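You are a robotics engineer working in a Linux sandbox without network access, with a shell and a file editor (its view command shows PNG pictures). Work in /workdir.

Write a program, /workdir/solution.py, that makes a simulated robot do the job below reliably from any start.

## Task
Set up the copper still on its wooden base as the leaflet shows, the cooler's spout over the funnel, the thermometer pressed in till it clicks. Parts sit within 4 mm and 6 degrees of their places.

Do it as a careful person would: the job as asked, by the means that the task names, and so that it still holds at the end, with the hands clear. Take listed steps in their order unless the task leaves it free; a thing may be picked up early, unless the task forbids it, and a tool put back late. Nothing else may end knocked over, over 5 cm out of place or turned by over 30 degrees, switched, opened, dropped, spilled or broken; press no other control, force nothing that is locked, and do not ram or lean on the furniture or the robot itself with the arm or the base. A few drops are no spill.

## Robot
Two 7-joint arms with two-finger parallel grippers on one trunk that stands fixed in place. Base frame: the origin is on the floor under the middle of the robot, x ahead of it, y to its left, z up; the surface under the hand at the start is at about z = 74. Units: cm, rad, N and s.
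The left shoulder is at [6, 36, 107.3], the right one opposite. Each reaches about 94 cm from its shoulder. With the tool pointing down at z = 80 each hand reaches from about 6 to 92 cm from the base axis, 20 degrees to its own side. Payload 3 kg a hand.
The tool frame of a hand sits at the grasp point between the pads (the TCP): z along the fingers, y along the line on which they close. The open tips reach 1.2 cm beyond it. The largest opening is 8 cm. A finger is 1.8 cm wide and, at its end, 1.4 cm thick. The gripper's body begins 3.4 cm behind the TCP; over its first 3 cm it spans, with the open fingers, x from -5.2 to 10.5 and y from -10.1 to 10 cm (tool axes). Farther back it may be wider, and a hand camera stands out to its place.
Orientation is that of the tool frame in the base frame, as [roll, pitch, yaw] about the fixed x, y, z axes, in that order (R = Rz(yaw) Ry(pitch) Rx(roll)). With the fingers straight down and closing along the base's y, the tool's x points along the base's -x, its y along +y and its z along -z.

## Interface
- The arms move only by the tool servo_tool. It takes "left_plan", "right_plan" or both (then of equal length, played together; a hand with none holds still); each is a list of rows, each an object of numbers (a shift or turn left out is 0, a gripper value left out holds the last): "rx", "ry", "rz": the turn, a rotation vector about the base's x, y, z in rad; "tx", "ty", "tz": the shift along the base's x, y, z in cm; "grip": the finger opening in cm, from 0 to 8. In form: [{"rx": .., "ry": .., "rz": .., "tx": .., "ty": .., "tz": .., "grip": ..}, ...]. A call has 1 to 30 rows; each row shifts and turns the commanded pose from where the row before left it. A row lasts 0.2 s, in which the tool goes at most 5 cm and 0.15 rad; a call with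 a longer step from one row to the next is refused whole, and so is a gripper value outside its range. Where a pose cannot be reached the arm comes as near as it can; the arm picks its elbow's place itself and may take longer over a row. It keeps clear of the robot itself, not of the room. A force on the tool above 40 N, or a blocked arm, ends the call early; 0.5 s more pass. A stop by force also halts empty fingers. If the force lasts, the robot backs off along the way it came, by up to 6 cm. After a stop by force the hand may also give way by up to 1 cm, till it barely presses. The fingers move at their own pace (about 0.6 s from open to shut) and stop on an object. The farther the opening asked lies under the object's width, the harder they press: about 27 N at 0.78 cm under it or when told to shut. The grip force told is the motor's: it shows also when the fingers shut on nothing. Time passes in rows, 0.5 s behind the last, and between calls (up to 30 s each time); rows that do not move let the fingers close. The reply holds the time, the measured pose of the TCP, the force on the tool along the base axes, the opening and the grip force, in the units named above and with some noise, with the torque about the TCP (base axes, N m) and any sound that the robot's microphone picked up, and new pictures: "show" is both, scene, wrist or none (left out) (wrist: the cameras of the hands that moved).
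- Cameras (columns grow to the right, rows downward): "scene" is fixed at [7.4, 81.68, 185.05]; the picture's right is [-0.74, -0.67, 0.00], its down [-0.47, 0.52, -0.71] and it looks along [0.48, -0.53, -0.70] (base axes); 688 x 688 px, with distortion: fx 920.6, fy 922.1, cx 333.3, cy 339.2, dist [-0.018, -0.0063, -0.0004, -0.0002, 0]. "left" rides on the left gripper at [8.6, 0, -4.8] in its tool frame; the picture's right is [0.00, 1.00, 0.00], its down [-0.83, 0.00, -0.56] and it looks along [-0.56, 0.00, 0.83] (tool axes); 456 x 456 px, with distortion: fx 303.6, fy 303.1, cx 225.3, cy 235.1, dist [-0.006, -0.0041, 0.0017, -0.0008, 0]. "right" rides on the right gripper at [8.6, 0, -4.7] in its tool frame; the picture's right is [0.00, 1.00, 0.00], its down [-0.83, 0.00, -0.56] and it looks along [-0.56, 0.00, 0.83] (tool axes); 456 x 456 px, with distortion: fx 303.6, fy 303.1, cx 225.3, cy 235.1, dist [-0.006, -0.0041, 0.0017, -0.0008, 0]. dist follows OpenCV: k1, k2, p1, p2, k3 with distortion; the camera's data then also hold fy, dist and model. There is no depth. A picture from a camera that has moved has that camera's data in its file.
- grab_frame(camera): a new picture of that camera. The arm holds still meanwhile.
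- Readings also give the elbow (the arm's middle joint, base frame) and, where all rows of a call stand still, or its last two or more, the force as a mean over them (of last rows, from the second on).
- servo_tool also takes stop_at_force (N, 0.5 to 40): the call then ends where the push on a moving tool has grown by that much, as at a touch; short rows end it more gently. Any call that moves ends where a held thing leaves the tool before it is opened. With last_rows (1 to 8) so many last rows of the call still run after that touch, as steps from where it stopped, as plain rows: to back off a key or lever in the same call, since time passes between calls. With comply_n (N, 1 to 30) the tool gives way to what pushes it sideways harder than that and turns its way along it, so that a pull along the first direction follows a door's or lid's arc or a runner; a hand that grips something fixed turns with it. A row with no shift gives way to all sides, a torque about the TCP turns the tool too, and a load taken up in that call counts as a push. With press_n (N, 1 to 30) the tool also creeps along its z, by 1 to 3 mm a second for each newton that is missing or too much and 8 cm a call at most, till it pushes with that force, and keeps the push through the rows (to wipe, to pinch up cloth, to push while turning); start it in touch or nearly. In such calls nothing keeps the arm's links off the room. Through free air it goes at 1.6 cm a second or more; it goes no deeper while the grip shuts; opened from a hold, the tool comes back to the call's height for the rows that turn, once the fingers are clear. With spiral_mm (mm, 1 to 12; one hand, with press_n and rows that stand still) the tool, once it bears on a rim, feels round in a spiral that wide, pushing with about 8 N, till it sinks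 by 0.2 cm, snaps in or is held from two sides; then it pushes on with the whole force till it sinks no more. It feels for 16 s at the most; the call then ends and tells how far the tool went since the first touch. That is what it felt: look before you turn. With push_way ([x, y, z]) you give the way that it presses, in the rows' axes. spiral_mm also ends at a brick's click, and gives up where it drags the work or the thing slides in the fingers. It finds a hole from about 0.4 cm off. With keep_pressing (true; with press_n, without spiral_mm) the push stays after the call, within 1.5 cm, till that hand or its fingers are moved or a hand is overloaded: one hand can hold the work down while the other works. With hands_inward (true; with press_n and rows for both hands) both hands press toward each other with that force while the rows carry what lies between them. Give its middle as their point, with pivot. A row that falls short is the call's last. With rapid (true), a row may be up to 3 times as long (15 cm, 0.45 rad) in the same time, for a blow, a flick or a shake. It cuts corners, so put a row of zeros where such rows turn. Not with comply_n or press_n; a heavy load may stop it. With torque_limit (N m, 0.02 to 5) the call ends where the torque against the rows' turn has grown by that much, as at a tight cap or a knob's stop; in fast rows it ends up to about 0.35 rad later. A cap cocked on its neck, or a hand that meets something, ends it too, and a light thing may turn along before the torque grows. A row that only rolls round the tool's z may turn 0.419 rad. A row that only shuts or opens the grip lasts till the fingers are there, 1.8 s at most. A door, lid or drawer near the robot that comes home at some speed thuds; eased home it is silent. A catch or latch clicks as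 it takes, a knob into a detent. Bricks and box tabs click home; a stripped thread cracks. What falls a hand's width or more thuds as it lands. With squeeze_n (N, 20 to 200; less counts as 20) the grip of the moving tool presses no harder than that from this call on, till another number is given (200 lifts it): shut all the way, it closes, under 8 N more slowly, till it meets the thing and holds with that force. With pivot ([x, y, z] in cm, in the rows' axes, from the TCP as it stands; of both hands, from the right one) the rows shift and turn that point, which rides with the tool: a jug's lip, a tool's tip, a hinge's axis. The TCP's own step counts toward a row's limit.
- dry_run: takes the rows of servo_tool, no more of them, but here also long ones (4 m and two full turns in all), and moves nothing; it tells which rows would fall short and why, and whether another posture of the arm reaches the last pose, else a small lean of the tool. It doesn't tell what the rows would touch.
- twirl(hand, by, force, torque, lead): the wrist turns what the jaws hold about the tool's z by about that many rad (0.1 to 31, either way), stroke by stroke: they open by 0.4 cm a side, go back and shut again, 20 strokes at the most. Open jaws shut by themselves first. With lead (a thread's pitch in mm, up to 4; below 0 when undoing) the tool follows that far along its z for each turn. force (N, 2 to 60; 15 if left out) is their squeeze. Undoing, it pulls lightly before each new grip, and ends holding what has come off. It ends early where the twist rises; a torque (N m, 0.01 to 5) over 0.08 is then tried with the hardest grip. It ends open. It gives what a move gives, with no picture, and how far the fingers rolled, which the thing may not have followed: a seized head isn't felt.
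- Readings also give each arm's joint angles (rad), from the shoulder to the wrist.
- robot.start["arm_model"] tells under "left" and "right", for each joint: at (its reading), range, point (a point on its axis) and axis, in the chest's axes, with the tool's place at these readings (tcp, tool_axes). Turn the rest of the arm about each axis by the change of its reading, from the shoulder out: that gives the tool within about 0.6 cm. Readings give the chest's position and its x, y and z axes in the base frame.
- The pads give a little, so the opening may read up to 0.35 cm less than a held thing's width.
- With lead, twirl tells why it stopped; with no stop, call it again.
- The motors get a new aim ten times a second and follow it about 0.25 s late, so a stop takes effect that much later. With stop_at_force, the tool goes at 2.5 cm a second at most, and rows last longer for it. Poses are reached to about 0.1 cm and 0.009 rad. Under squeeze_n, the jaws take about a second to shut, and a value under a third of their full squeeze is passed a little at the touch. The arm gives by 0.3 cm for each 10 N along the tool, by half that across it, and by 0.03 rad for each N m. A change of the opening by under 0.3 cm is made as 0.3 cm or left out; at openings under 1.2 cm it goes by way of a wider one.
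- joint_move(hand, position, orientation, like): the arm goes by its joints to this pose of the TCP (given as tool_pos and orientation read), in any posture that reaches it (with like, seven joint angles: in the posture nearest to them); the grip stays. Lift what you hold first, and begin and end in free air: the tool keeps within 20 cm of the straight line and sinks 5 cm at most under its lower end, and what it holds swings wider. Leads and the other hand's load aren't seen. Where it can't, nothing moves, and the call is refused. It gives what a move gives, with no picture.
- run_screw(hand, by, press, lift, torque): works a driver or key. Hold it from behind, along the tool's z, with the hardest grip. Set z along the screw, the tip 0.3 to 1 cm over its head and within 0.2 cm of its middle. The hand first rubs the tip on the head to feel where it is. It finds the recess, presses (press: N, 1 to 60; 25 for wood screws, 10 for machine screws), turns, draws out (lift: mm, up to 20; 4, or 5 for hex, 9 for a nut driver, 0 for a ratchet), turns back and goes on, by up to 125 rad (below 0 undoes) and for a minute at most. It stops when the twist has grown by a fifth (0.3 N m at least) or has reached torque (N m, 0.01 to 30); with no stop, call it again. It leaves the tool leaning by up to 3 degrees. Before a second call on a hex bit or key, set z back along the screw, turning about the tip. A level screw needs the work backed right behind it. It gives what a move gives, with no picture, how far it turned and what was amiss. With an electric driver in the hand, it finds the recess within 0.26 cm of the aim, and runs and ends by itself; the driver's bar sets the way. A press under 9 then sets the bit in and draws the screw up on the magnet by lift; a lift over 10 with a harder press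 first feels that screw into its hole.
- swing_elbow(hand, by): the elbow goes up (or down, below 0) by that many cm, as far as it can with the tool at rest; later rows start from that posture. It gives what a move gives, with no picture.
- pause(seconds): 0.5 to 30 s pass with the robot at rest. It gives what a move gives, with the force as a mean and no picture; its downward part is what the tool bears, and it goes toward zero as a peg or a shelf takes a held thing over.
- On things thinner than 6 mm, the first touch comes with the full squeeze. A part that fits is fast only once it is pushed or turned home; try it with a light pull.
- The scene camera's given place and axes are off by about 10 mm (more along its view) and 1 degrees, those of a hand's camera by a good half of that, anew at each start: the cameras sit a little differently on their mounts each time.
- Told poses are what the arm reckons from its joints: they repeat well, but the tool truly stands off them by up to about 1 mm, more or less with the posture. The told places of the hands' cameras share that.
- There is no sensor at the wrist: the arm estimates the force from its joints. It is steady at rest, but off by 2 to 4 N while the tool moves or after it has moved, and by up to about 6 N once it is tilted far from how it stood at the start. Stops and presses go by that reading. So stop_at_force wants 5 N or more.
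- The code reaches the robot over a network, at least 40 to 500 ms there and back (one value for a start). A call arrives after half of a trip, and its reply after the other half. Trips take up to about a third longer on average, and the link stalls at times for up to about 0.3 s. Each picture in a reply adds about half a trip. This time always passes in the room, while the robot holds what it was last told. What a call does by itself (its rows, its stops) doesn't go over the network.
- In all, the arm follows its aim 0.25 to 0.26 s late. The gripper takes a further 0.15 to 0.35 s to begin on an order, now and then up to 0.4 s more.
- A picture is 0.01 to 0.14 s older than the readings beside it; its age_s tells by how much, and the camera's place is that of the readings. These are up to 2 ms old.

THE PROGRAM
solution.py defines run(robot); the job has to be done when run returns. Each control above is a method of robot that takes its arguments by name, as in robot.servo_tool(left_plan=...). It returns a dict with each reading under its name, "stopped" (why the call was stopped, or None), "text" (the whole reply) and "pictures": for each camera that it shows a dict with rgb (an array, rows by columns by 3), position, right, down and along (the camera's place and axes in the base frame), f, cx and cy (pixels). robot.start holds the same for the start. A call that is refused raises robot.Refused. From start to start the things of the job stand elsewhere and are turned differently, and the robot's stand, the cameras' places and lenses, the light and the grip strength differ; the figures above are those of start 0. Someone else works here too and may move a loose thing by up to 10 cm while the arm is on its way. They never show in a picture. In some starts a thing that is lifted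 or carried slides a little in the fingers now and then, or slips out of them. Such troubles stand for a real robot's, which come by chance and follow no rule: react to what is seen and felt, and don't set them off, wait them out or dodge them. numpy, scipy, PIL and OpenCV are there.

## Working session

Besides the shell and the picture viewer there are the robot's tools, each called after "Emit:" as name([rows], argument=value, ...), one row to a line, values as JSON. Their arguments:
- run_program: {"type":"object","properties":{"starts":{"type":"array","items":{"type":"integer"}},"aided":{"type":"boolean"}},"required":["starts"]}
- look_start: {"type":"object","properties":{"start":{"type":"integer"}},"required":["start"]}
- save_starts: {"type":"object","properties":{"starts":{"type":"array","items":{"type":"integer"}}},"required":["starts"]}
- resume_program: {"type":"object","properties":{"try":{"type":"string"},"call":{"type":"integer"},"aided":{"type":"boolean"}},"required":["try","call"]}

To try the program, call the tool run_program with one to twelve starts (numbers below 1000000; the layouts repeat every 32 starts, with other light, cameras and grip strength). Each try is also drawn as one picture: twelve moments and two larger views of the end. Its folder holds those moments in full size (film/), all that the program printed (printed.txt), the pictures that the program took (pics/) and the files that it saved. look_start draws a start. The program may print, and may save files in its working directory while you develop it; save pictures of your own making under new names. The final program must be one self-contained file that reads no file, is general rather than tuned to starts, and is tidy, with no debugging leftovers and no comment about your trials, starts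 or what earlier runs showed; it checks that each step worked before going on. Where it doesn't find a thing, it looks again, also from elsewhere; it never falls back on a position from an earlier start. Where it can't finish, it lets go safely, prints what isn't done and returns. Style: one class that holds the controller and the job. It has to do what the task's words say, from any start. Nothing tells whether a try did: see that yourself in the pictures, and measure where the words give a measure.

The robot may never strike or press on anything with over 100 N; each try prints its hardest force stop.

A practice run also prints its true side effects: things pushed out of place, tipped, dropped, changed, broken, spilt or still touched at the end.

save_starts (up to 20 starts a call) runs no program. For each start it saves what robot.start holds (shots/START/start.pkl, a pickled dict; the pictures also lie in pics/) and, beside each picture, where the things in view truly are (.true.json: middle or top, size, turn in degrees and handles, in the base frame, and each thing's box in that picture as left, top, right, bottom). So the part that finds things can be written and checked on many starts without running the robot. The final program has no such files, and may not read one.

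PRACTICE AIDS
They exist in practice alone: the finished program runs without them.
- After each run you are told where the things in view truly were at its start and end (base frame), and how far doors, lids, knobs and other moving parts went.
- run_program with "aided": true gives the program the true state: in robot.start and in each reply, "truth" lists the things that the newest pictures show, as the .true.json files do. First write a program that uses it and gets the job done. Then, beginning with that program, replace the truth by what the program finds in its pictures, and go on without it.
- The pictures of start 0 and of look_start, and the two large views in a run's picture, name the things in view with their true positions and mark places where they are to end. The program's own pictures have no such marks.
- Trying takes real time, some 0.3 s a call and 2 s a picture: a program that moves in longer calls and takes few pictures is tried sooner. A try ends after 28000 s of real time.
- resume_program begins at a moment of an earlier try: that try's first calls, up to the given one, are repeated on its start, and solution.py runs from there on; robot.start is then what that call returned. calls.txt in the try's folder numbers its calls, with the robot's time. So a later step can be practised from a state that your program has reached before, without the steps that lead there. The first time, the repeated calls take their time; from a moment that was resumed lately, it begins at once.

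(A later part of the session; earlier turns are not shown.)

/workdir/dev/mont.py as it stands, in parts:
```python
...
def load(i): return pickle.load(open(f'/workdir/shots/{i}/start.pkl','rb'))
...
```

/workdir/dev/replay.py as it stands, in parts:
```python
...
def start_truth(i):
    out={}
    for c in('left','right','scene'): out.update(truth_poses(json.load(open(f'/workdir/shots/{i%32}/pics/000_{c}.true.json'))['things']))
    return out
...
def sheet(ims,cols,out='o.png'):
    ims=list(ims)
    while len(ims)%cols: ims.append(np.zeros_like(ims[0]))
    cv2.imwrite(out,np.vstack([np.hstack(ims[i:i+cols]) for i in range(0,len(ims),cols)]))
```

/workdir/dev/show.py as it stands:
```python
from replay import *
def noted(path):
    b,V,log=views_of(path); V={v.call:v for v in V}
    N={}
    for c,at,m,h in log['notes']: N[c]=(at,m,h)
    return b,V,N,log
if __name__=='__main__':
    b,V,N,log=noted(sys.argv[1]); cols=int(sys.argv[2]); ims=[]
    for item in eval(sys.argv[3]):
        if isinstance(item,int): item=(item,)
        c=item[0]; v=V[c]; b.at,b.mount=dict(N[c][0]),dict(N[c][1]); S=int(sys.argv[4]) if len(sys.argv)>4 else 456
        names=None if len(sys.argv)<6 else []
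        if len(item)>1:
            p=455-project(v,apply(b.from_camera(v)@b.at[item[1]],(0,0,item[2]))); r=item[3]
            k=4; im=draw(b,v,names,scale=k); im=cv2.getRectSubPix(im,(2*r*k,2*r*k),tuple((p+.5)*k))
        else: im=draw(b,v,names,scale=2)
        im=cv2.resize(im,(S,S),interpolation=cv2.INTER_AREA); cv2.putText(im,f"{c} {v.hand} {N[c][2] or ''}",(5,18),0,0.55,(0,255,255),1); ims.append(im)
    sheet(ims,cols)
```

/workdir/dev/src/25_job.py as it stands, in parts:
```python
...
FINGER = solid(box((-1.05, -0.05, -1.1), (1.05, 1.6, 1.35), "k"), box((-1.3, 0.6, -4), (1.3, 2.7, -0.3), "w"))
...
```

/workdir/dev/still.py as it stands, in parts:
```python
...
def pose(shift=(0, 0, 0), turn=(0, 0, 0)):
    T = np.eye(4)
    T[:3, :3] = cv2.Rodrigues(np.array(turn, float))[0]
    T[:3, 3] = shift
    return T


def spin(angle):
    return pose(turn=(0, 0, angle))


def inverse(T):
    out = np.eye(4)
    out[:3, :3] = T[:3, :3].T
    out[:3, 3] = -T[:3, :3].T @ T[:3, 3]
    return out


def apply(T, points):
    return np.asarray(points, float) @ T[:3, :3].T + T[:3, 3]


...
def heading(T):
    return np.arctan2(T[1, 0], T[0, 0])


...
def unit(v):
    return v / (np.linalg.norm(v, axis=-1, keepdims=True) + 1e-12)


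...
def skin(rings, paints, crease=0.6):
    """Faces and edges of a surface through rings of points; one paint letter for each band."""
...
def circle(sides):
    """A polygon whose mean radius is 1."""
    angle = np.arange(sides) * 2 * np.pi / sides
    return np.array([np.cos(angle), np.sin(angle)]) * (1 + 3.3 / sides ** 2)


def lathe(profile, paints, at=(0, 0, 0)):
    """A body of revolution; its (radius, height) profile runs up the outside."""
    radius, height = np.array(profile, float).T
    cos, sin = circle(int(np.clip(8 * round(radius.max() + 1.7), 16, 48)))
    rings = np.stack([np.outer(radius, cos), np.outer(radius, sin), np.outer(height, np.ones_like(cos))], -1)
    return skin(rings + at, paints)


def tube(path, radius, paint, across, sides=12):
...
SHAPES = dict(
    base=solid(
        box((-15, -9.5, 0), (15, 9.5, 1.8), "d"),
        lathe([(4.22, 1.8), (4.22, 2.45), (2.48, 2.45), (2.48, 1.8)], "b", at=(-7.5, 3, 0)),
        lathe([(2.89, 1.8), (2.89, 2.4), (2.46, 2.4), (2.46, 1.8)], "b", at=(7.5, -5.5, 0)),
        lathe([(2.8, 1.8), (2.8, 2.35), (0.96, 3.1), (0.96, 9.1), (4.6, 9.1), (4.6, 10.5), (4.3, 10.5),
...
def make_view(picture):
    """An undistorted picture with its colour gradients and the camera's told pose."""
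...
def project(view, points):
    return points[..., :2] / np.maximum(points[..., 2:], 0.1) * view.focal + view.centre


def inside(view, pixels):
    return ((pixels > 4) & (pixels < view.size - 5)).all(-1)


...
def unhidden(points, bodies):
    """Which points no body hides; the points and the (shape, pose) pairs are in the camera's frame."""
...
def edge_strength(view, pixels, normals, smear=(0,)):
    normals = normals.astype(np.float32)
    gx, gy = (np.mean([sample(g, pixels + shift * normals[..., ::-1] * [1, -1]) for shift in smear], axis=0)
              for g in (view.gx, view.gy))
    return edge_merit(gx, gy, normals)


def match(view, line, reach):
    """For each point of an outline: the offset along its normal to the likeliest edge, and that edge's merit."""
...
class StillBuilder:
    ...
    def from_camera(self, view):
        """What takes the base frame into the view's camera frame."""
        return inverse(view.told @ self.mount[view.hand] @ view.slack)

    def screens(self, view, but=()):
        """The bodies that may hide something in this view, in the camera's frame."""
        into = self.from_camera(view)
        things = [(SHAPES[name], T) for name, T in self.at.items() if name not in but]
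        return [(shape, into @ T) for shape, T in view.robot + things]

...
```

View /workdir/dev/o.png

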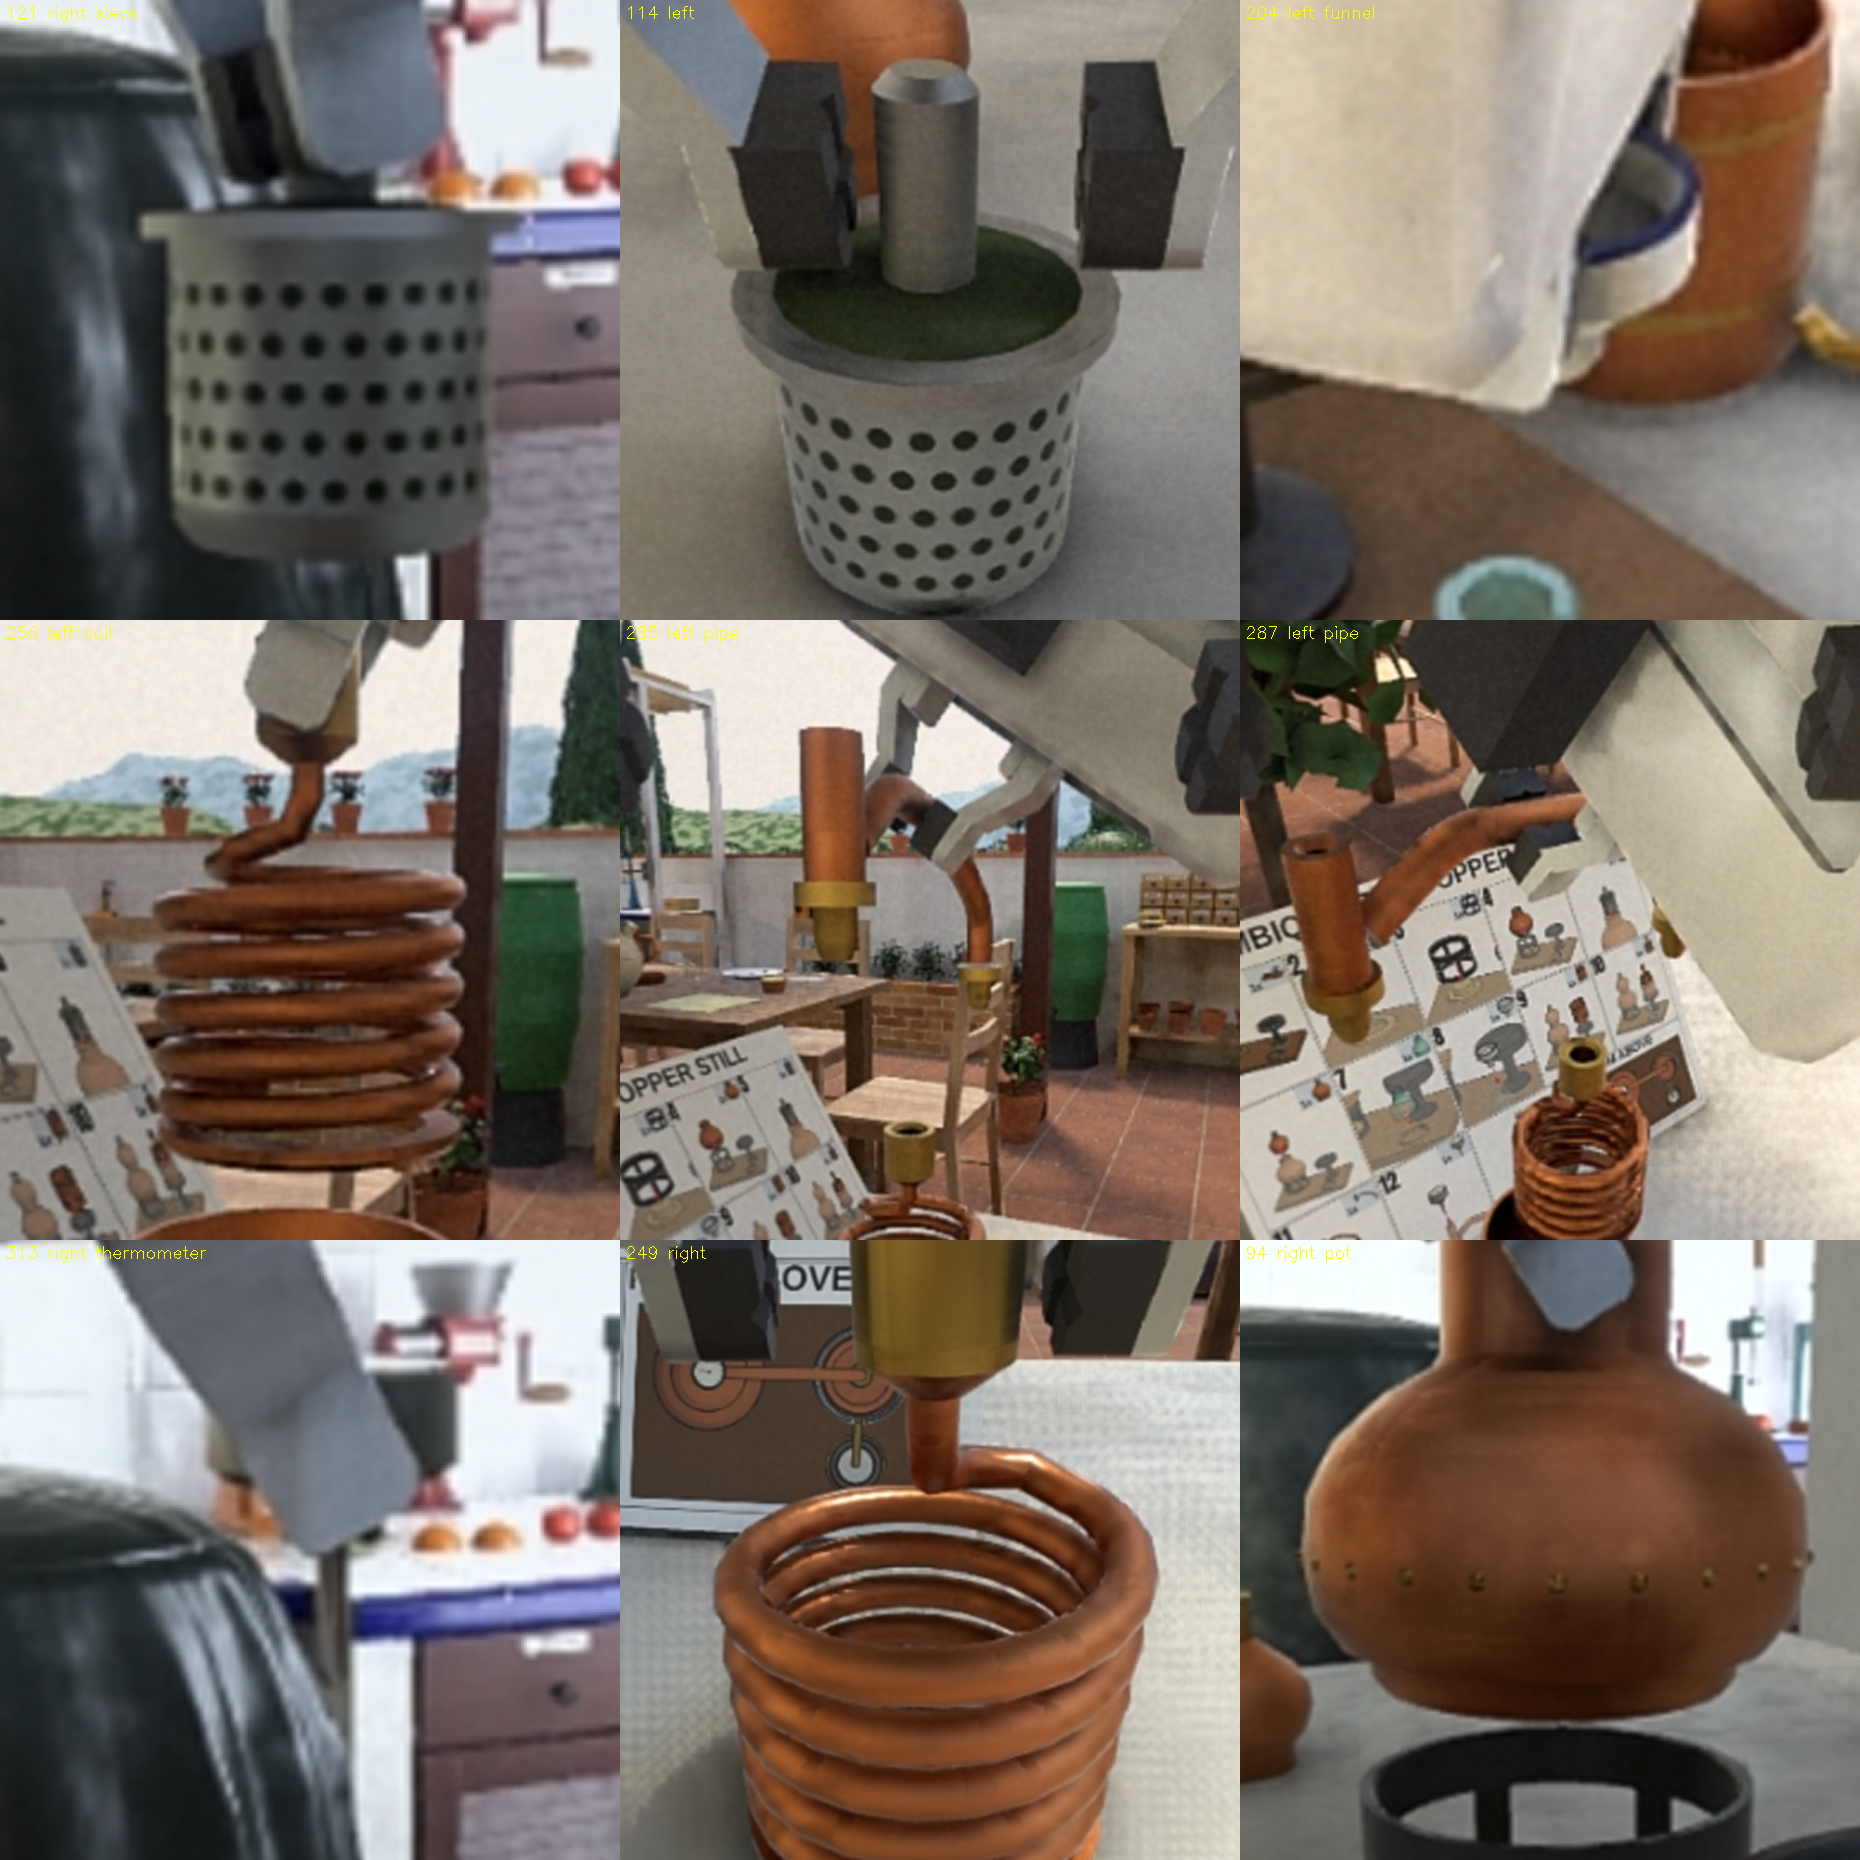

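```bash
cd /workdir/dev && cat > refine.py <<'EOF'
from show import *
import still
def segs(view,shape,T,others,spacing=2.5):
    to_eye=inverse(T)[:3,3]-shape.start
    f1,f2=(to_eye*shape.side1).sum(1)>0,(to_eye*shape.side2).sum(1)>0
    drawn=np.flatnonzero((f1!=f2)|(shape.sharp&f1))
    a,b=apply(T,shape.start[drawn]),apply(T,shape.end[drawn]); st=project(view,b)-project(view,a)
    ln=np.linalg.norm(st,axis=1)*(np.minimum(a[:,2],b[:,2])>1.5); tot=np.cumsum(ln); mk=np.arange(spacing/2,ln.sum()-1e-6,spacing)
    e=np.searchsorted(tot,mk); fr=(tot[e]-mk)/ln[e]; P=b[e]+fr[:,None]*(a-b)[e]
    k=np.flatnonzero(inside(view,project(view,P))); k=k[unhidden(P[k],[*others,(shape,T)])]
    return Record(e=drawn[e[k]],fr=fr[k,None],pixels=project(view,P[k]),normals=unit(st[e[k]])[:,::-1]*[1,-1])
def light(*pieces):
    sh=Record(**{k:np.concatenate([p[k] for p in pieces]) for k in pieces[0]}); a,b,c=sh.faces.transpose(1,0,2); ok=np.linalg.norm(np.cross(b-a,c-a),axis=1)>2e-6
    sh.faces,sh.normals=sh.faces[ok],sh.normals[ok]; sh.middle=sh.start.mean(0); sh.radius=np.linalg.norm(sh.start-sh.middle,axis=1).max(); return sh
def refine(make,P,obs,reaches=(4,3,2,2,1.5,1.5),sig=0.15,pose_sig=(.15,.15,.1,.01,.01,.1),fixed=()):
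    """obs: list of [view, into, T(world), screens, group]; groups share a pose change"""
    keys=[k for k in P if k not in fixed]; P=dict(P); P0=dict(P); G=sorted({o[4] for o in obs}); X={g:np.zeros(6) for g in G}
    for reach in reaches:
        sh=light(*make(Record(**P))); D=[light(*make(Record(**dict(P,**{k:P[k]+1e-3})))) for k in keys]
        J,R,W=[],[],[]
        for j,(v,into,T,scr,g) in enumerate(obs):
            TT=lambda x:into@T@pose(x[:3],x[3:])
            l=segs(v,sh,TT(X[g]),scr)
            if len(l.e)<10: continue
            f=lambda s,x:((project(v,apply(TT(x),s.end[l.e]+l.fr*(s.start-s.end)[l.e]))-l.pixels)*l.normals).sum(1)
            o,w=match(v,l,reach); A=np.zeros((len(o),len(keys)+6*len(G)+2*len(obs)))
            for i,d in enumerate(D): A[:,i]=f(d,X[g])/1e-3 if len(d.end)==len(sh.end) else 0
            for i in range(6): A[:,len(keys)+6*G.index(g)+i]=f(sh,X[g]+np.eye(6)[i]*1e-3)/1e-3
            A[:,len(keys)+6*len(G)+2*j:][:,:2]=l.normals
            J.append(A);R.append(o);W.append(w)
        J,R,W=map(np.concatenate,(J,R,W)); S=np.r_[[sig]*len(keys),np.tile(pose_sig,len(G)),[0.3]*2*len(obs)]; cur=np.r_[[P[k]-P0[k] for k in keys],np.concatenate([X[g] for g in G]),np.zeros(2*len(obs))]
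        d=np.zeros(len(S))
        for _ in range(8):
            w=W/(1+((R-J@d)/(.3*reach))**2); H=J.T*w@J+np.diag(1/S**2); d=np.linalg.solve(H,J.T@(w*R)-cur/S**2)
        for i,k in enumerate(keys): P[k]+=d[i]
        for i,g in enumerate(G): X[g]=X[g]+d[len(keys)+6*i:][:6]
    sd=np.sqrt(np.diag(np.linalg.inv(H)))
    print(' '.join(f'{k}={P[k]:.2f}({sd[i]:.2f})' for i,k in enumerate(keys)),'| inl %.2f'%np.mean((abs(R-J@d)<1)&(W>.15)))
    for g in G: print('   ',g,X[g][:3],np.degrees(X[g][3:]))
    return P,X
def observations(path,name,calls,groups=None):
    b,V,N,log=noted(path); obs=[]
    for i,c in enumerate(calls):
        v=V[c]; b.at,b.mount=dict(N[c][0]),dict(N[c][1])
        obs.append([v,b.from_camera(v),b.at[name],b.screens(v,[name]),groups[i] if groups else (path,c)])
    return obs
def picture(make,P,X,obs,r,zc,S=620):
    sh=light(*make(Record(**P))); ims=[]
    for v,into,T,scr,g in obs:
        TT=into@T@pose(X[g][:3],X[g][3:]); k=5; im=cv2.resize(v.rgb[...,::-1],None,fx=k,fy=k,interpolation=cv2.INTER_CUBIC)
        for p in segs(v,sh,TT,scr,3).pixels: cv2.circle(im,tuple(np.int32(np.round((p+.5)*k-.5))),2,(0,255,0),-1)
        c=apply(TT,(0,0,zc)); rr=int(r*303/c[2]*k); im=cv2.getRectSubPix(im,(2*rr,2*rr),tuple((project(v,c)+.5)*k))[::-1,::-1]
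        ims.append(cv2.resize(im,(S,S),interpolation=cv2.INTER_AREA))
    return ims
EOF
cat > r1.py <<'EOF'
from refine import *
path='../runs/008_start3'; ims=[]
def coil(p):
    a=np.linspace(-2*np.pi*p.n,0,101); h=np.c_[p.R*np.cos(a),p.R*np.sin(a),p.zt+p.pitch*a/(2*np.pi)]
    return [tube(h,p.r,'c',across=(0,0.02,1),sides=8),tube([h[-1],(p.x1,p.y1,p.z1),(p.x2,p.y2,p.z2),(0,0,p.z3),(0,0,8.7)],p.r2,'c',across=(0.1,1,0.1),sides=8),
            lathe([(p.fr,0),(p.fr,p.fh),(p.fi,p.fh),(p.fi,0),(p.fr,0)],'c'),
            lathe([(p.r2,p.c0),(p.sr,p.c1),(p.sr,11.2),(p.h1,11.2),(p.h2,10.95),(p.h2,9.4),(0,9.4)],'cbbbbc')]
obs=observations(path,'coil',[246,249,253,256,258,259],['a','a','b','c','c','c'])
P=dict(n=5.4,R=3.05,zt=6.4,pitch=1.05,r=.42,x1=2.4,y1=.8,z1=6.8,x2=.4,y2=.2,z2=7.3,z3=7.9,r2=.36,fr=3.5,fh=.3,fi=2.6,c0=8.7,c1=9.2,sr=1.15,h1=.83,h2=.64)
sh=light(*coil(Record(**P)))
for g in 'abc':
    sc={}
    for t in np.arange(0,6.28,.1):
        sc[t]=0
        for v,into,T,scr,gg in obs:
            if gg==g:
                l=segs(v,sh,into@T@spin(t),scr,4); sc[t]+=edge_strength(v,l.pixels[None],l.normals[None])[1].sum()
    t=max(sc,key=sc.get); print(g,t,np.degrees(heading([o for o in obs if o[4]==g][0][2])+t))
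    for o in obs:
        if o[4]==g: o[2]=o[2]@spin(t)
P,X=refine(coil,P,obs,reaches=(5,4,3,3,2,2,1.5,1.5),sig=.3,pose_sig=(.15,.15,.1,.02,.02,.3),fixed=['n'])
sheet(picture(coil,P,X,obs,6.5,5.5),3)
EOF
python3 r1.py
```

```text
a 2.6 53.88177051999896
b 2.7 56.313508081438854
c 2.5 62.739746615640456
R=3.18(0.00) zt=6.39(0.01) pitch=1.07(0.00) r=0.46(0.00) x1=2.47(0.16) y1=0.62(0.12) z1=6.67(0.06) x2=0.38(0.06) y2=-0.00(0.08) z2=7.13(0.04) z3=7.77(0.09) r2=0.37(0.01) fr=3.66(0.01) fh=0.28(0.01) fi=2.42(0.03) c0=8.45(0.01) c1=9.02(0.01) sr=1.16(0.00) h1=0.86(0.28) h2=0.43(0.04) | inl 0.61
    a [ 0.11 -0.11  0.01] [0.51 0.41 3.29]
    b [ 0.   -0.09 -0.02] [ 1.7   0.09 -1.84]
    c [ 0.06 -0.15 -0.05] [ 0.73 -0.07  0.96]
```

View /workdir/dev/o.png

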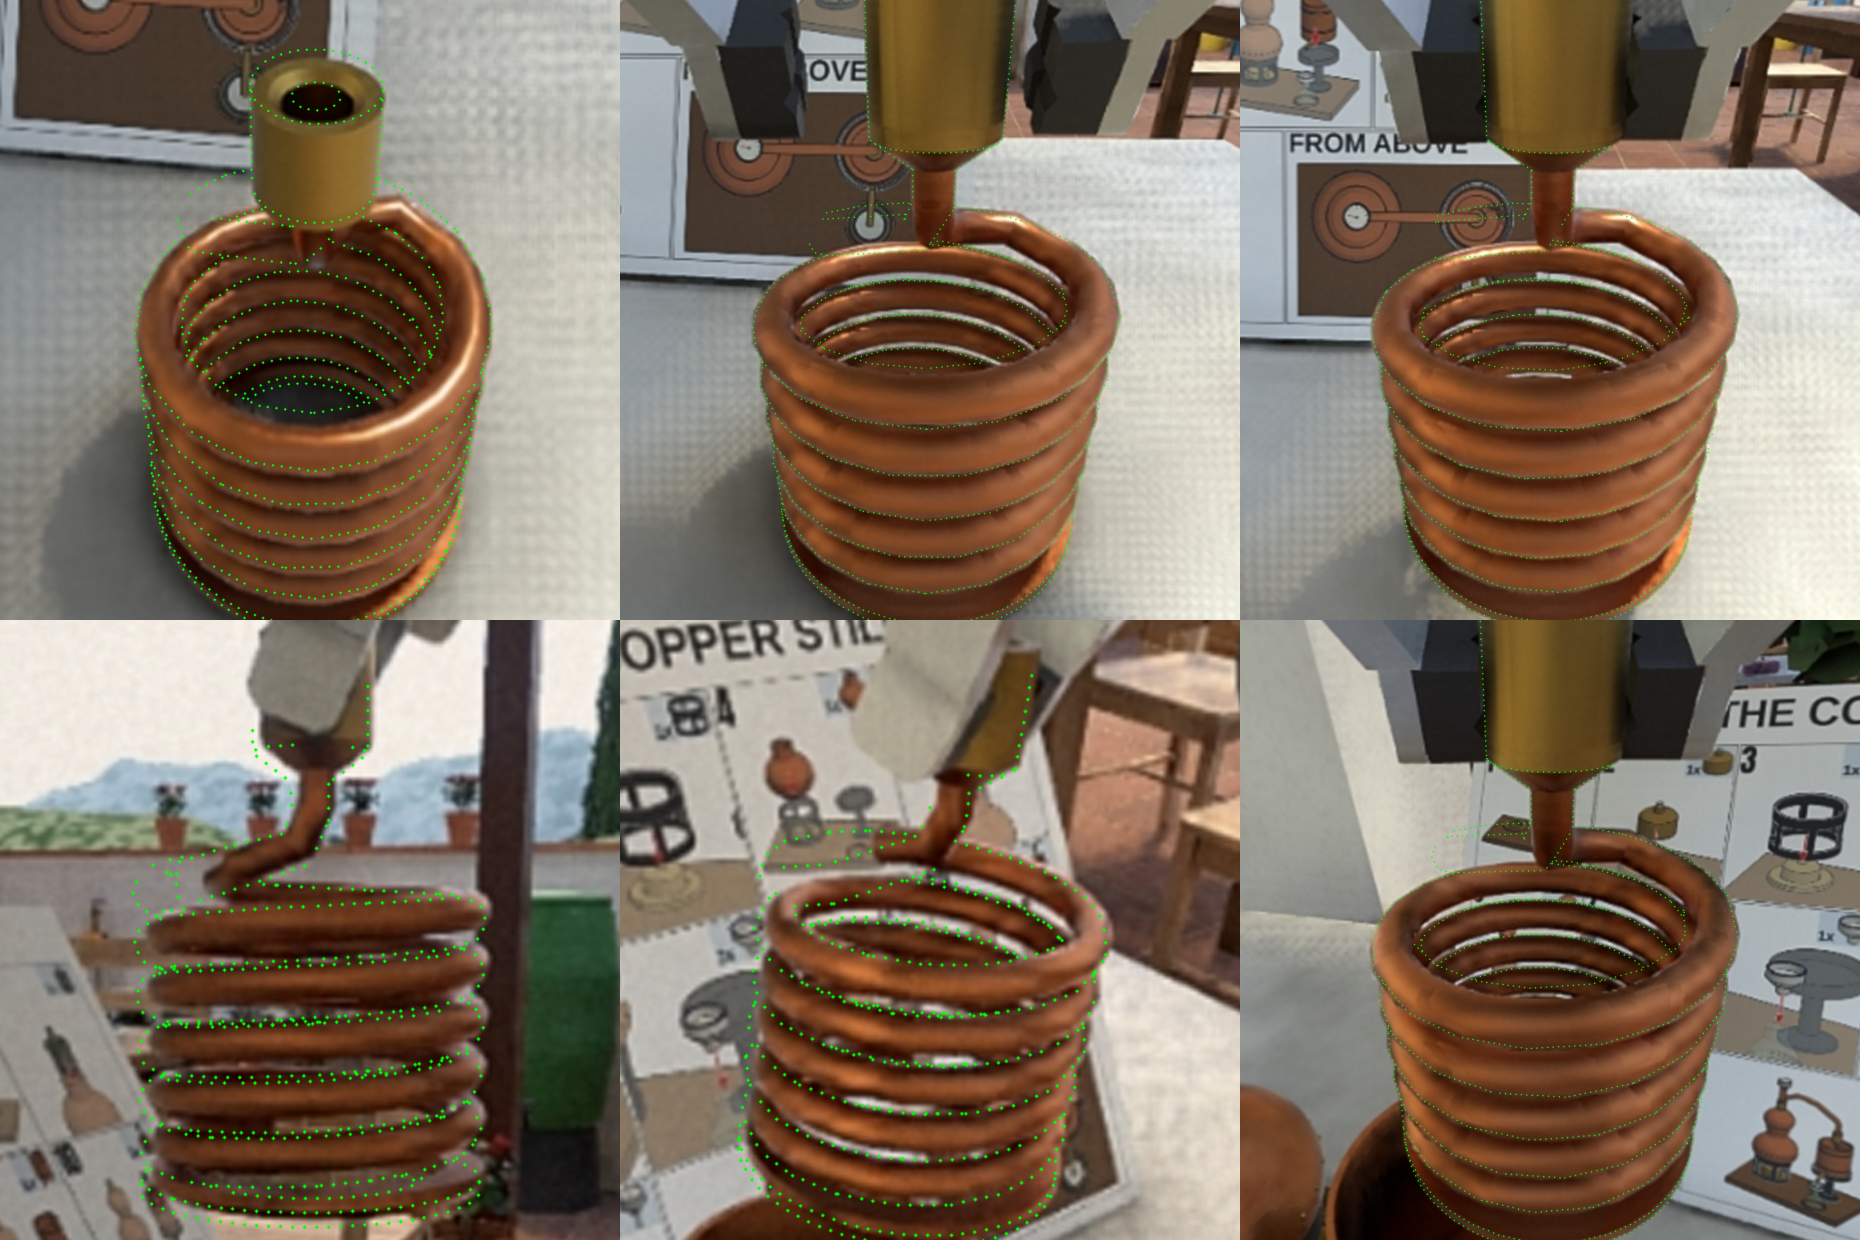

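```bash
cd /workdir/dev && head -30 shapefit.py | cut -c1-220; python3 - <<'EOF'
import pickle
L=pickle.load(open('/workdir/runs/005_start3/log.pkl','rb')); print([(i,l['tag']) for i,l in enumerate(L)]); print(L[0].keys()); print(pickle.load(open('/workdir/dev/he.pkl','rb')))
EOF
```

```text
import sys,pickle,json,os
from shapes0 import *
from scipy.optimize import least_squares
np.set_printoptions(suppress=True,precision=2,linewidth=160)
L=pickle.load(open('/workdir/runs/005_start3/log.pkl','rb')); X=pickle.load(open('/workdir/dev/he.pkl','rb'))
V=[make_view(e['pic']) for e in L]
for v,e in zip(V,L): v.cam=v.told@pose(X[e['hand']][:3],X[e['hand']][3:]); v.tag=e['tag']
TR={t['name']:t for t in json.load(open('/workdir/shots/3/pics/000_scene.true.json'))['things']}
def truth_pose(n):
    t=TR[n]; T=pose([*t['centre'][:2],t['foot_top_z'][0]],[0,0,np.radians(t['yaw'])])
    if n=='copper cooler': T=T@pose([0,2.35,0])
    return T
P=json.load(open('/workdir/dev/params.json')) if os.path.exists('/workdir/dev/params.json') else {}
def params(n): return {**S[n][0],**{k:v for k,v in P.get(n,{}).items() if k in S[n][0]}}
def getpose(n):
    d=P.get(n,{}).get('_pose',[0,0,0]); return truth_pose(n)@pose([d[0],d[1],0],[0,0,d[2]])
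FING=solid(box((-1.6,3.4,-5),(1.6,9,1.4),'k'),box((-1.6,-9,-5),(1.6,-3.4,1.4),'k'))
NOM=np.eye(4); NOM[:3,:3]=np.array([[0,1,0],[-.8268,0,-.5625],[-.5625,0,.8268]]).T; NOM[:3,3]=[8.6,0,-4.8]
def occ(v,n):
    o=[(solid(*S[m][1](params(m))),inverse(v.cam)@getpose(m)) for m in S if m!=n]
    return o+[(FING,inverse(v.cam)@v.told@inverse(NOM))]
def views(n,dmax=30):
    out=[]
    for i,v in enumerate(V):
        c=apply(inverse(v.cam),np.array(TR[n]['centre'])); uv=project(v,c)
        if 3<c[2] and np.linalg.norm(c)<dmax and (uv>20).all() and (uv<436).all(): out.append(i)
    return out
def draw(n,ids,cols=5,size=380):
    sh=solid(*S[n][1](params(n))); ims=[]
    for i in ids:
[(0, 'small flask'), (1, 'small flask'), (2, 'small flask'), (3, 'small flask'), (4, 'small flask'), (5, 'spirit burner'), (6, 'spirit burner'), (7, 'spirit burner'), (8, 'spirit burner'), (9, 'spirit burner'), (10, 'rosemary sieve'), (11, 'rosemary sieve'), (12, 'rosemary sieve'), (13, 'rosemary sieve'), (14, 'rosemary sieve'), (15, 'copper dome'), (16, 'copper dome'), (17, 'copper dome'), (18, 'copper dome'), (19, 'stove ring'), (20, 'stove ring'), (21, 'stove ring'), (22, 'stove ring'), (23, 'stove ring'), (24, 'copper pot'), (25, 'copper pot'), (26, 'base'), (27, 'base'), (28, 'base'), (29, 'base'), (30, 'swan neck pipe'), (31, 'swan neck pipe'), (32, 'swan neck pipe'), (33, 'swan neck pipe'), (34, 'swan neck pipe'), (35, 'copper coil'), (36, 'copper coil'), (37, 'copper coil'), (38, 'copper coil'), (39, 'copper cooler'), (40, 'copper cooler'), (41, 'copper cooler'), (42, 'copper cooler'), (43, 'drilled block'), (44, 'drilled block'), (45, 'drilled block'), (46, 'drilled block'), (47, 'drilled block'), (48, 'base'), (49, 'base'), (50, 'base'), (51, 'base')]
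dict_keys(['tag', 'hand', 'pic', 'truth', 'read'])
{'left': array([-4.59563796e-01, -8.75489734e-02, -1.00278283e+00,  1.66083799e-03,
       -9.16094414e-05, -2.88129880e-03]), 'right': array([5.64391011e-01, 4.45021026e-02, 1.25894927e-01, 2.87433871e-03,
       2.73625155e-04, 1.15125040e-02])}
```

```bash
cd /workdir/dev && cat >> refine.py <<'EOF'
def old(name,ids=None,dmax=34,T=None,group='old'):
    L=pickle.load(open('/workdir/runs/005_start3/log.pkl','rb')); X=pickle.load(open('/workdir/dev/he.pkl','rb')); AT=start_truth(3); obs=[]
    NOM=np.eye(4); NOM[:3,:3]=np.array([[0,1,0],[-.8268,0,-.5625],[-.5625,0,.8268]]).T; NOM[:3,3]=[8.6,0,-4.8]
    for i,e in enumerate(L):
        v=make_view(e['pic']); into=inverse(v.told@pose(X[e['hand']][:3],X[e['hand']][3:])); c=apply(into@AT[name],SHAPES[name].middle); uv=project(v,c)
        if (i in ids) if ids else (3<c[2] and np.linalg.norm(c)<dmax and (uv>20).all() and (uv<436).all()):
            tool=v.told@inverse(NOM)
            scr=[(SHAPES[m],into@AT[m]) for m in AT if m!=name]+[(FINGER,into@tool@spin(t)@pose((0,4,0))) for t in(0,np.pi)]
            obs.append([v,into,AT[name] if T is None else T,scr,group])
    return obs
EOF
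cat > r2.py <<'EOF'
from refine import *
def base(p):
    def rect(i,z): return np.array([[-p.a+i,-p.b+i,z],[p.a-i,-p.b+i,z],[p.a-i,p.b-i,z],[-p.a+i,p.b-i,z]])
    return [skin(np.array([rect(0,p.z0),rect(0,p.top),np.tile([0,0,p.top],(4,1))]),'d'),
        lathe([(p.r1,p.top),(p.r1,p.h1),(p.r2,p.h2),(p.r3,p.h2),(p.r4,p.h3),(p.r4,p.top)],'b',at=(-7.5,3,0)),
        lathe([(p.f1,p.top),(p.f1,p.g1),(p.f2,p.g1),(p.f3,p.g2),(p.f3,p.top)],'b',at=(7.5,-5.5,0)),
        lathe([(p.p1,p.top),(p.p1,p.q1),(p.p2,p.q2),(p.p2,p.q3),(p.p3,p.q3),(p.p3,p.q4),(p.p4,p.q4),(p.p5,p.q5),(p.p5,p.q6),(0,p.q6)],'k',at=(7.5,3,0))]
P=dict(a=15,b=9.5,z0=0,top=2.0,r1=4.25,h1=2.35,r2=4.05,h2=2.55,r3=2.7,r4=2.48,h3=2.35,f1=2.89,g1=2.5,f2=2.65,f3=2.46,g2=2.35,p1=2.8,q1=2.4,p2=.96,q2=3.1,q3=9.1,p3=4.6,q4=10.5,p4=4.3,p5=4.08,q5=10.25,q6=9.5)
obs=old('base',dmax=40); print(len(obs))
P,X=refine(base,P,obs,pose_sig=(.15,.15,.001,.001,.001,.05),fixed=[])
P0=dict(P)
ims=[]
for i in (0,3,5):
    o=[list(x) for x in old('base',ids=[[26,27,28,29,48,49,50,51][i]])]
    for at,r in(((-7.5,3,2),6.5),((7.5,-5.5,2),6),((7.5,3,7),6.5)):
        sh=light(*base(Record(**P))); v,into,T,scr,g=o[0]
        TT=into@T@pose(X[g][:3],X[g][3:]); k=5; im=cv2.resize(v.rgb[...,::-1],None,fx=k,fy=k,interpolation=cv2.INTER_CUBIC)
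        for p in segs(v,sh,TT,scr,4).pixels: cv2.circle(im,tuple(np.int32(np.round((p+.5)*k-.5))),1,(0,255,0),-1)
        c=apply(TT,at); rr=int(r*303/c[2]*k); im=cv2.getRectSubPix(im,(2*rr,2*rr),tuple((project(v,c)+.5)*k))[::-1,::-1]
        ims.append(cv2.resize((255*(im/255.)**.75).astype(np.uint8),(600,600),interpolation=cv2.INTER_AREA))
sheet(ims,3)
EOF
python3 r2.py
```

```text
15
a=14.98(0.01) b=9.47(0.00) z0=-0.00(0.15) top=1.85(0.01) r1=4.15(0.03) h1=2.34(0.13) r2=4.24(0.00) h2=2.51(0.01) r3=2.46(0.01) r4=2.49(0.02) h3=2.35(0.14) f1=2.90(0.00) g1=2.54(0.01) f2=2.60(0.00) f3=2.48(0.01) g2=2.26(0.05) p1=2.79(0.01) q1=2.42(0.01) p2=0.96(0.01) q2=3.17(0.02) q3=9.13(0.01) p3=4.58(0.00) q4=10.52(0.00) p4=4.22(0.00) p5=4.02(0.01) q5=10.15(0.04) q6=9.49(0.01) | inl 0.85
    old [-0.01 -0.   -0.  ] [0.13 0.13 0.5 ]
```

View /workdir/dev/o.png

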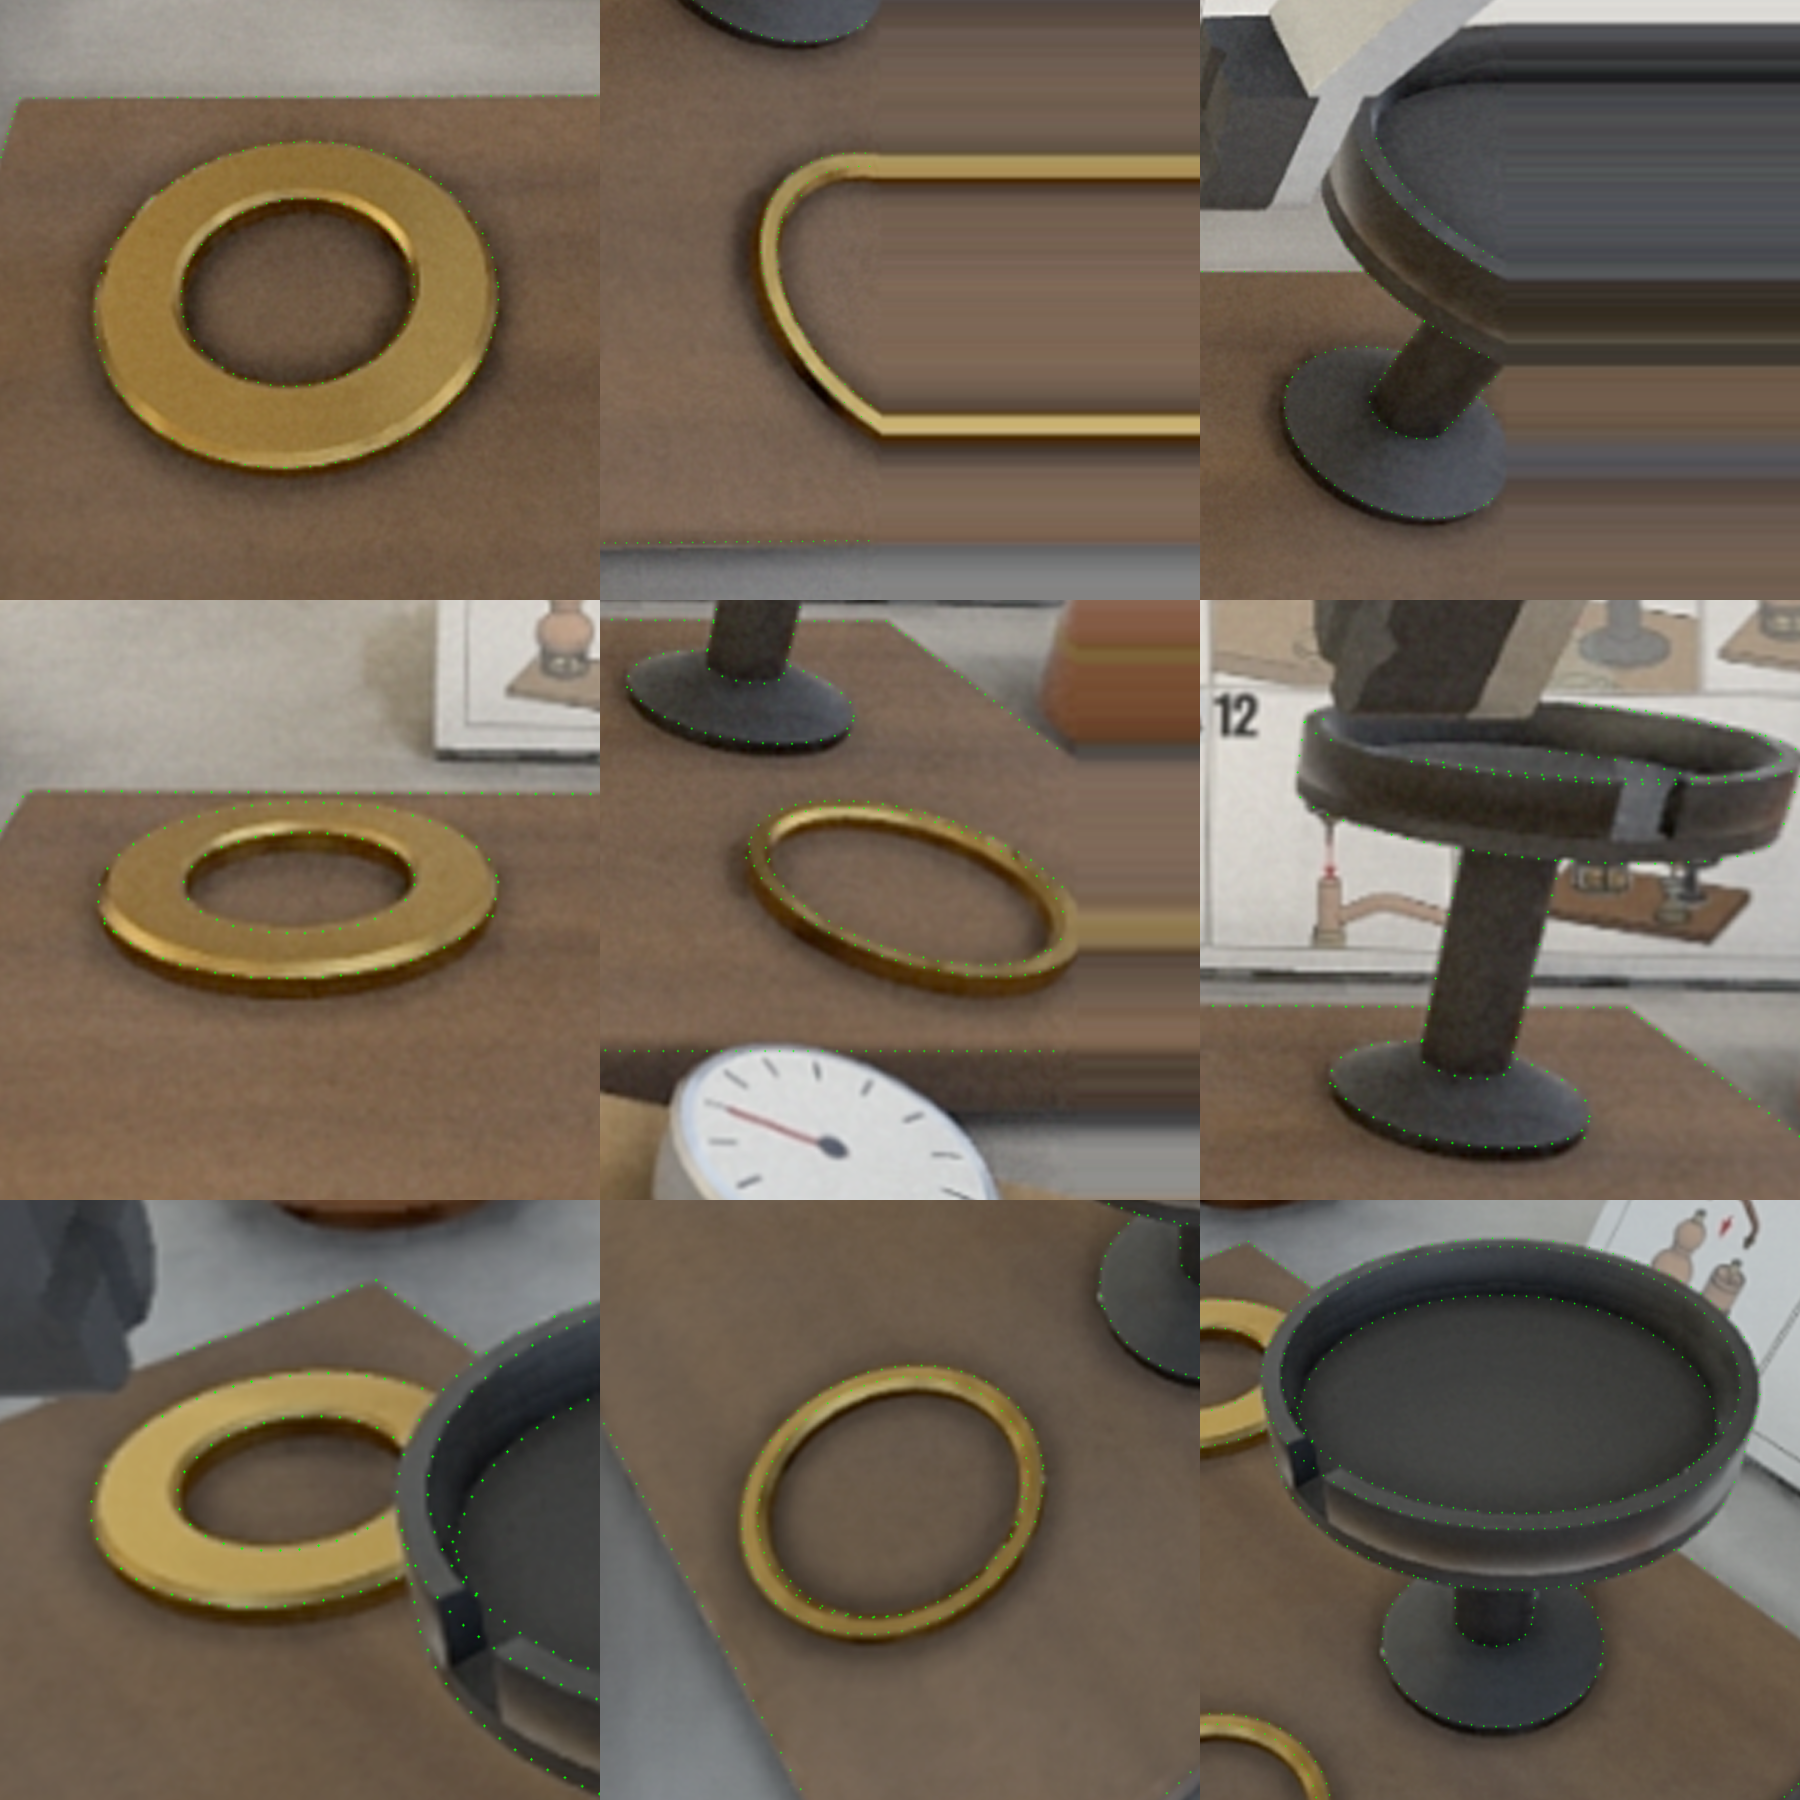

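```bash
cd /workdir/dev && cat > r1.py <<'EOF'
from refine import *
path='../runs/008_start3'; ims=[]
def coil(p):
    a=np.linspace(p.a1-2*np.pi*p.n,p.a1,101); h=np.c_[p.R*np.cos(a),p.R*np.sin(a),p.zt+p.pitch*(a-p.a1)/(2*np.pi)]
    return [tube(h,p.r,'c',across=(0,0.02,1),sides=8),tube([h[-1],(p.x1,p.y1,p.z1),(p.x2,p.y2,p.z2),(0,0,p.z3),(0,0,8.7)],p.r2,'c',across=(1,-0.4,0.0),sides=8),
            lathe([(p.fr,0),(p.fr,p.fh),(p.fi,p.fh),(p.fi,0),(p.fr,0)],'c'),
            lathe([(p.r2,p.c0),(p.sr,p.c1),(p.sr,p.top),(p.h1,p.top),(p.h2,10.95),(p.h2,9.4),(0,9.4)],'cbbbbc')]
obs=observations(path,'coil',[246,249,256],['a','b','c'])
for o,y in zip(obs,(-63,-63,-55)): o[2]=o[2]@spin(np.radians(y)-heading(o[2]))
obs=old('coil',ids=[35,36,37,38])+obs
P=dict(a1=.75,n=5.2,R=3.05,zt=6.2,pitch=1.06,r=.44,x1=1.0,y1=2.2,z1=6.6,x2=.15,y2=.4,z2=7.2,z3=7.9,r2=.37,fr=3.55,fh=.28,fi=2.5,c0=8.5,c1=9.05,sr=1.15,h1=.83,h2=.64,top=11.2)
P,X=refine(coil,P,obs[:4],reaches=(5,4,3,3,2,2,1.5,1.5),sig=.3,pose_sig=(.1,.1,.01,.002,.002,.005),fixed=['n'])
P,X=refine(coil,P,obs,reaches=(5,4,3,3,2,2,1.5,1.5),sig=.3,pose_sig=(.1,.1,.1,.01,.01,.02),fixed=['n'])
sheet(picture(coil,P,X,obs,6.5,5.5,480),4)
EOF
python3 r1.py
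```

```text
a1=0.74(0.01) R=3.21(0.00) zt=6.29(0.01) pitch=1.08(0.00) r=0.36(0.00) x1=1.08(0.10) y1=2.13(0.16) z1=6.63(0.12) x2=0.32(0.05) y2=0.42(0.08) z2=7.15(0.07) z3=7.89(0.08) r2=0.36(0.02) fr=3.54(0.01) fh=0.05(0.02) fi=2.75(0.01) c0=8.52(0.08) c1=9.05(0.02) sr=1.14(0.00) h1=0.83(0.01) h2=0.64(0.01) top=11.18(0.01) | inl 0.72
    old [0.02 0.   0.01] [ 0.06 -0.01  0.01]
a1=0.73(0.01) R=3.22(0.00) zt=6.25(0.01) pitch=1.08(0.00) r=0.36(0.00) x1=1.07(0.09) y1=2.13(0.15) z1=6.56(0.07) x2=0.22(0.04) y2=0.35(0.07) z2=7.11(0.04) z3=7.94(0.09) r2=0.35(0.01) fr=3.54(0.01) fh=0.01(0.01) fi=2.74(0.01) c0=8.46(0.02) c1=9.03(0.01) sr=1.13(0.00) h1=0.83(0.01) h2=0.62(0.01) top=11.14(0.01) | inl 0.72
    a [-0.02 -0.05  0.08] [-0.06  0.03  0.52]
    b [-0.02  0.02  0.08] [ 0.03  0.07 -0.03]
    c [ 0.1  -0.06  0.05] [-0.49  0.58  0.21]
    old [ 0.02 -0.    0.06] [ 0.06 -0.03 -0.69]
```

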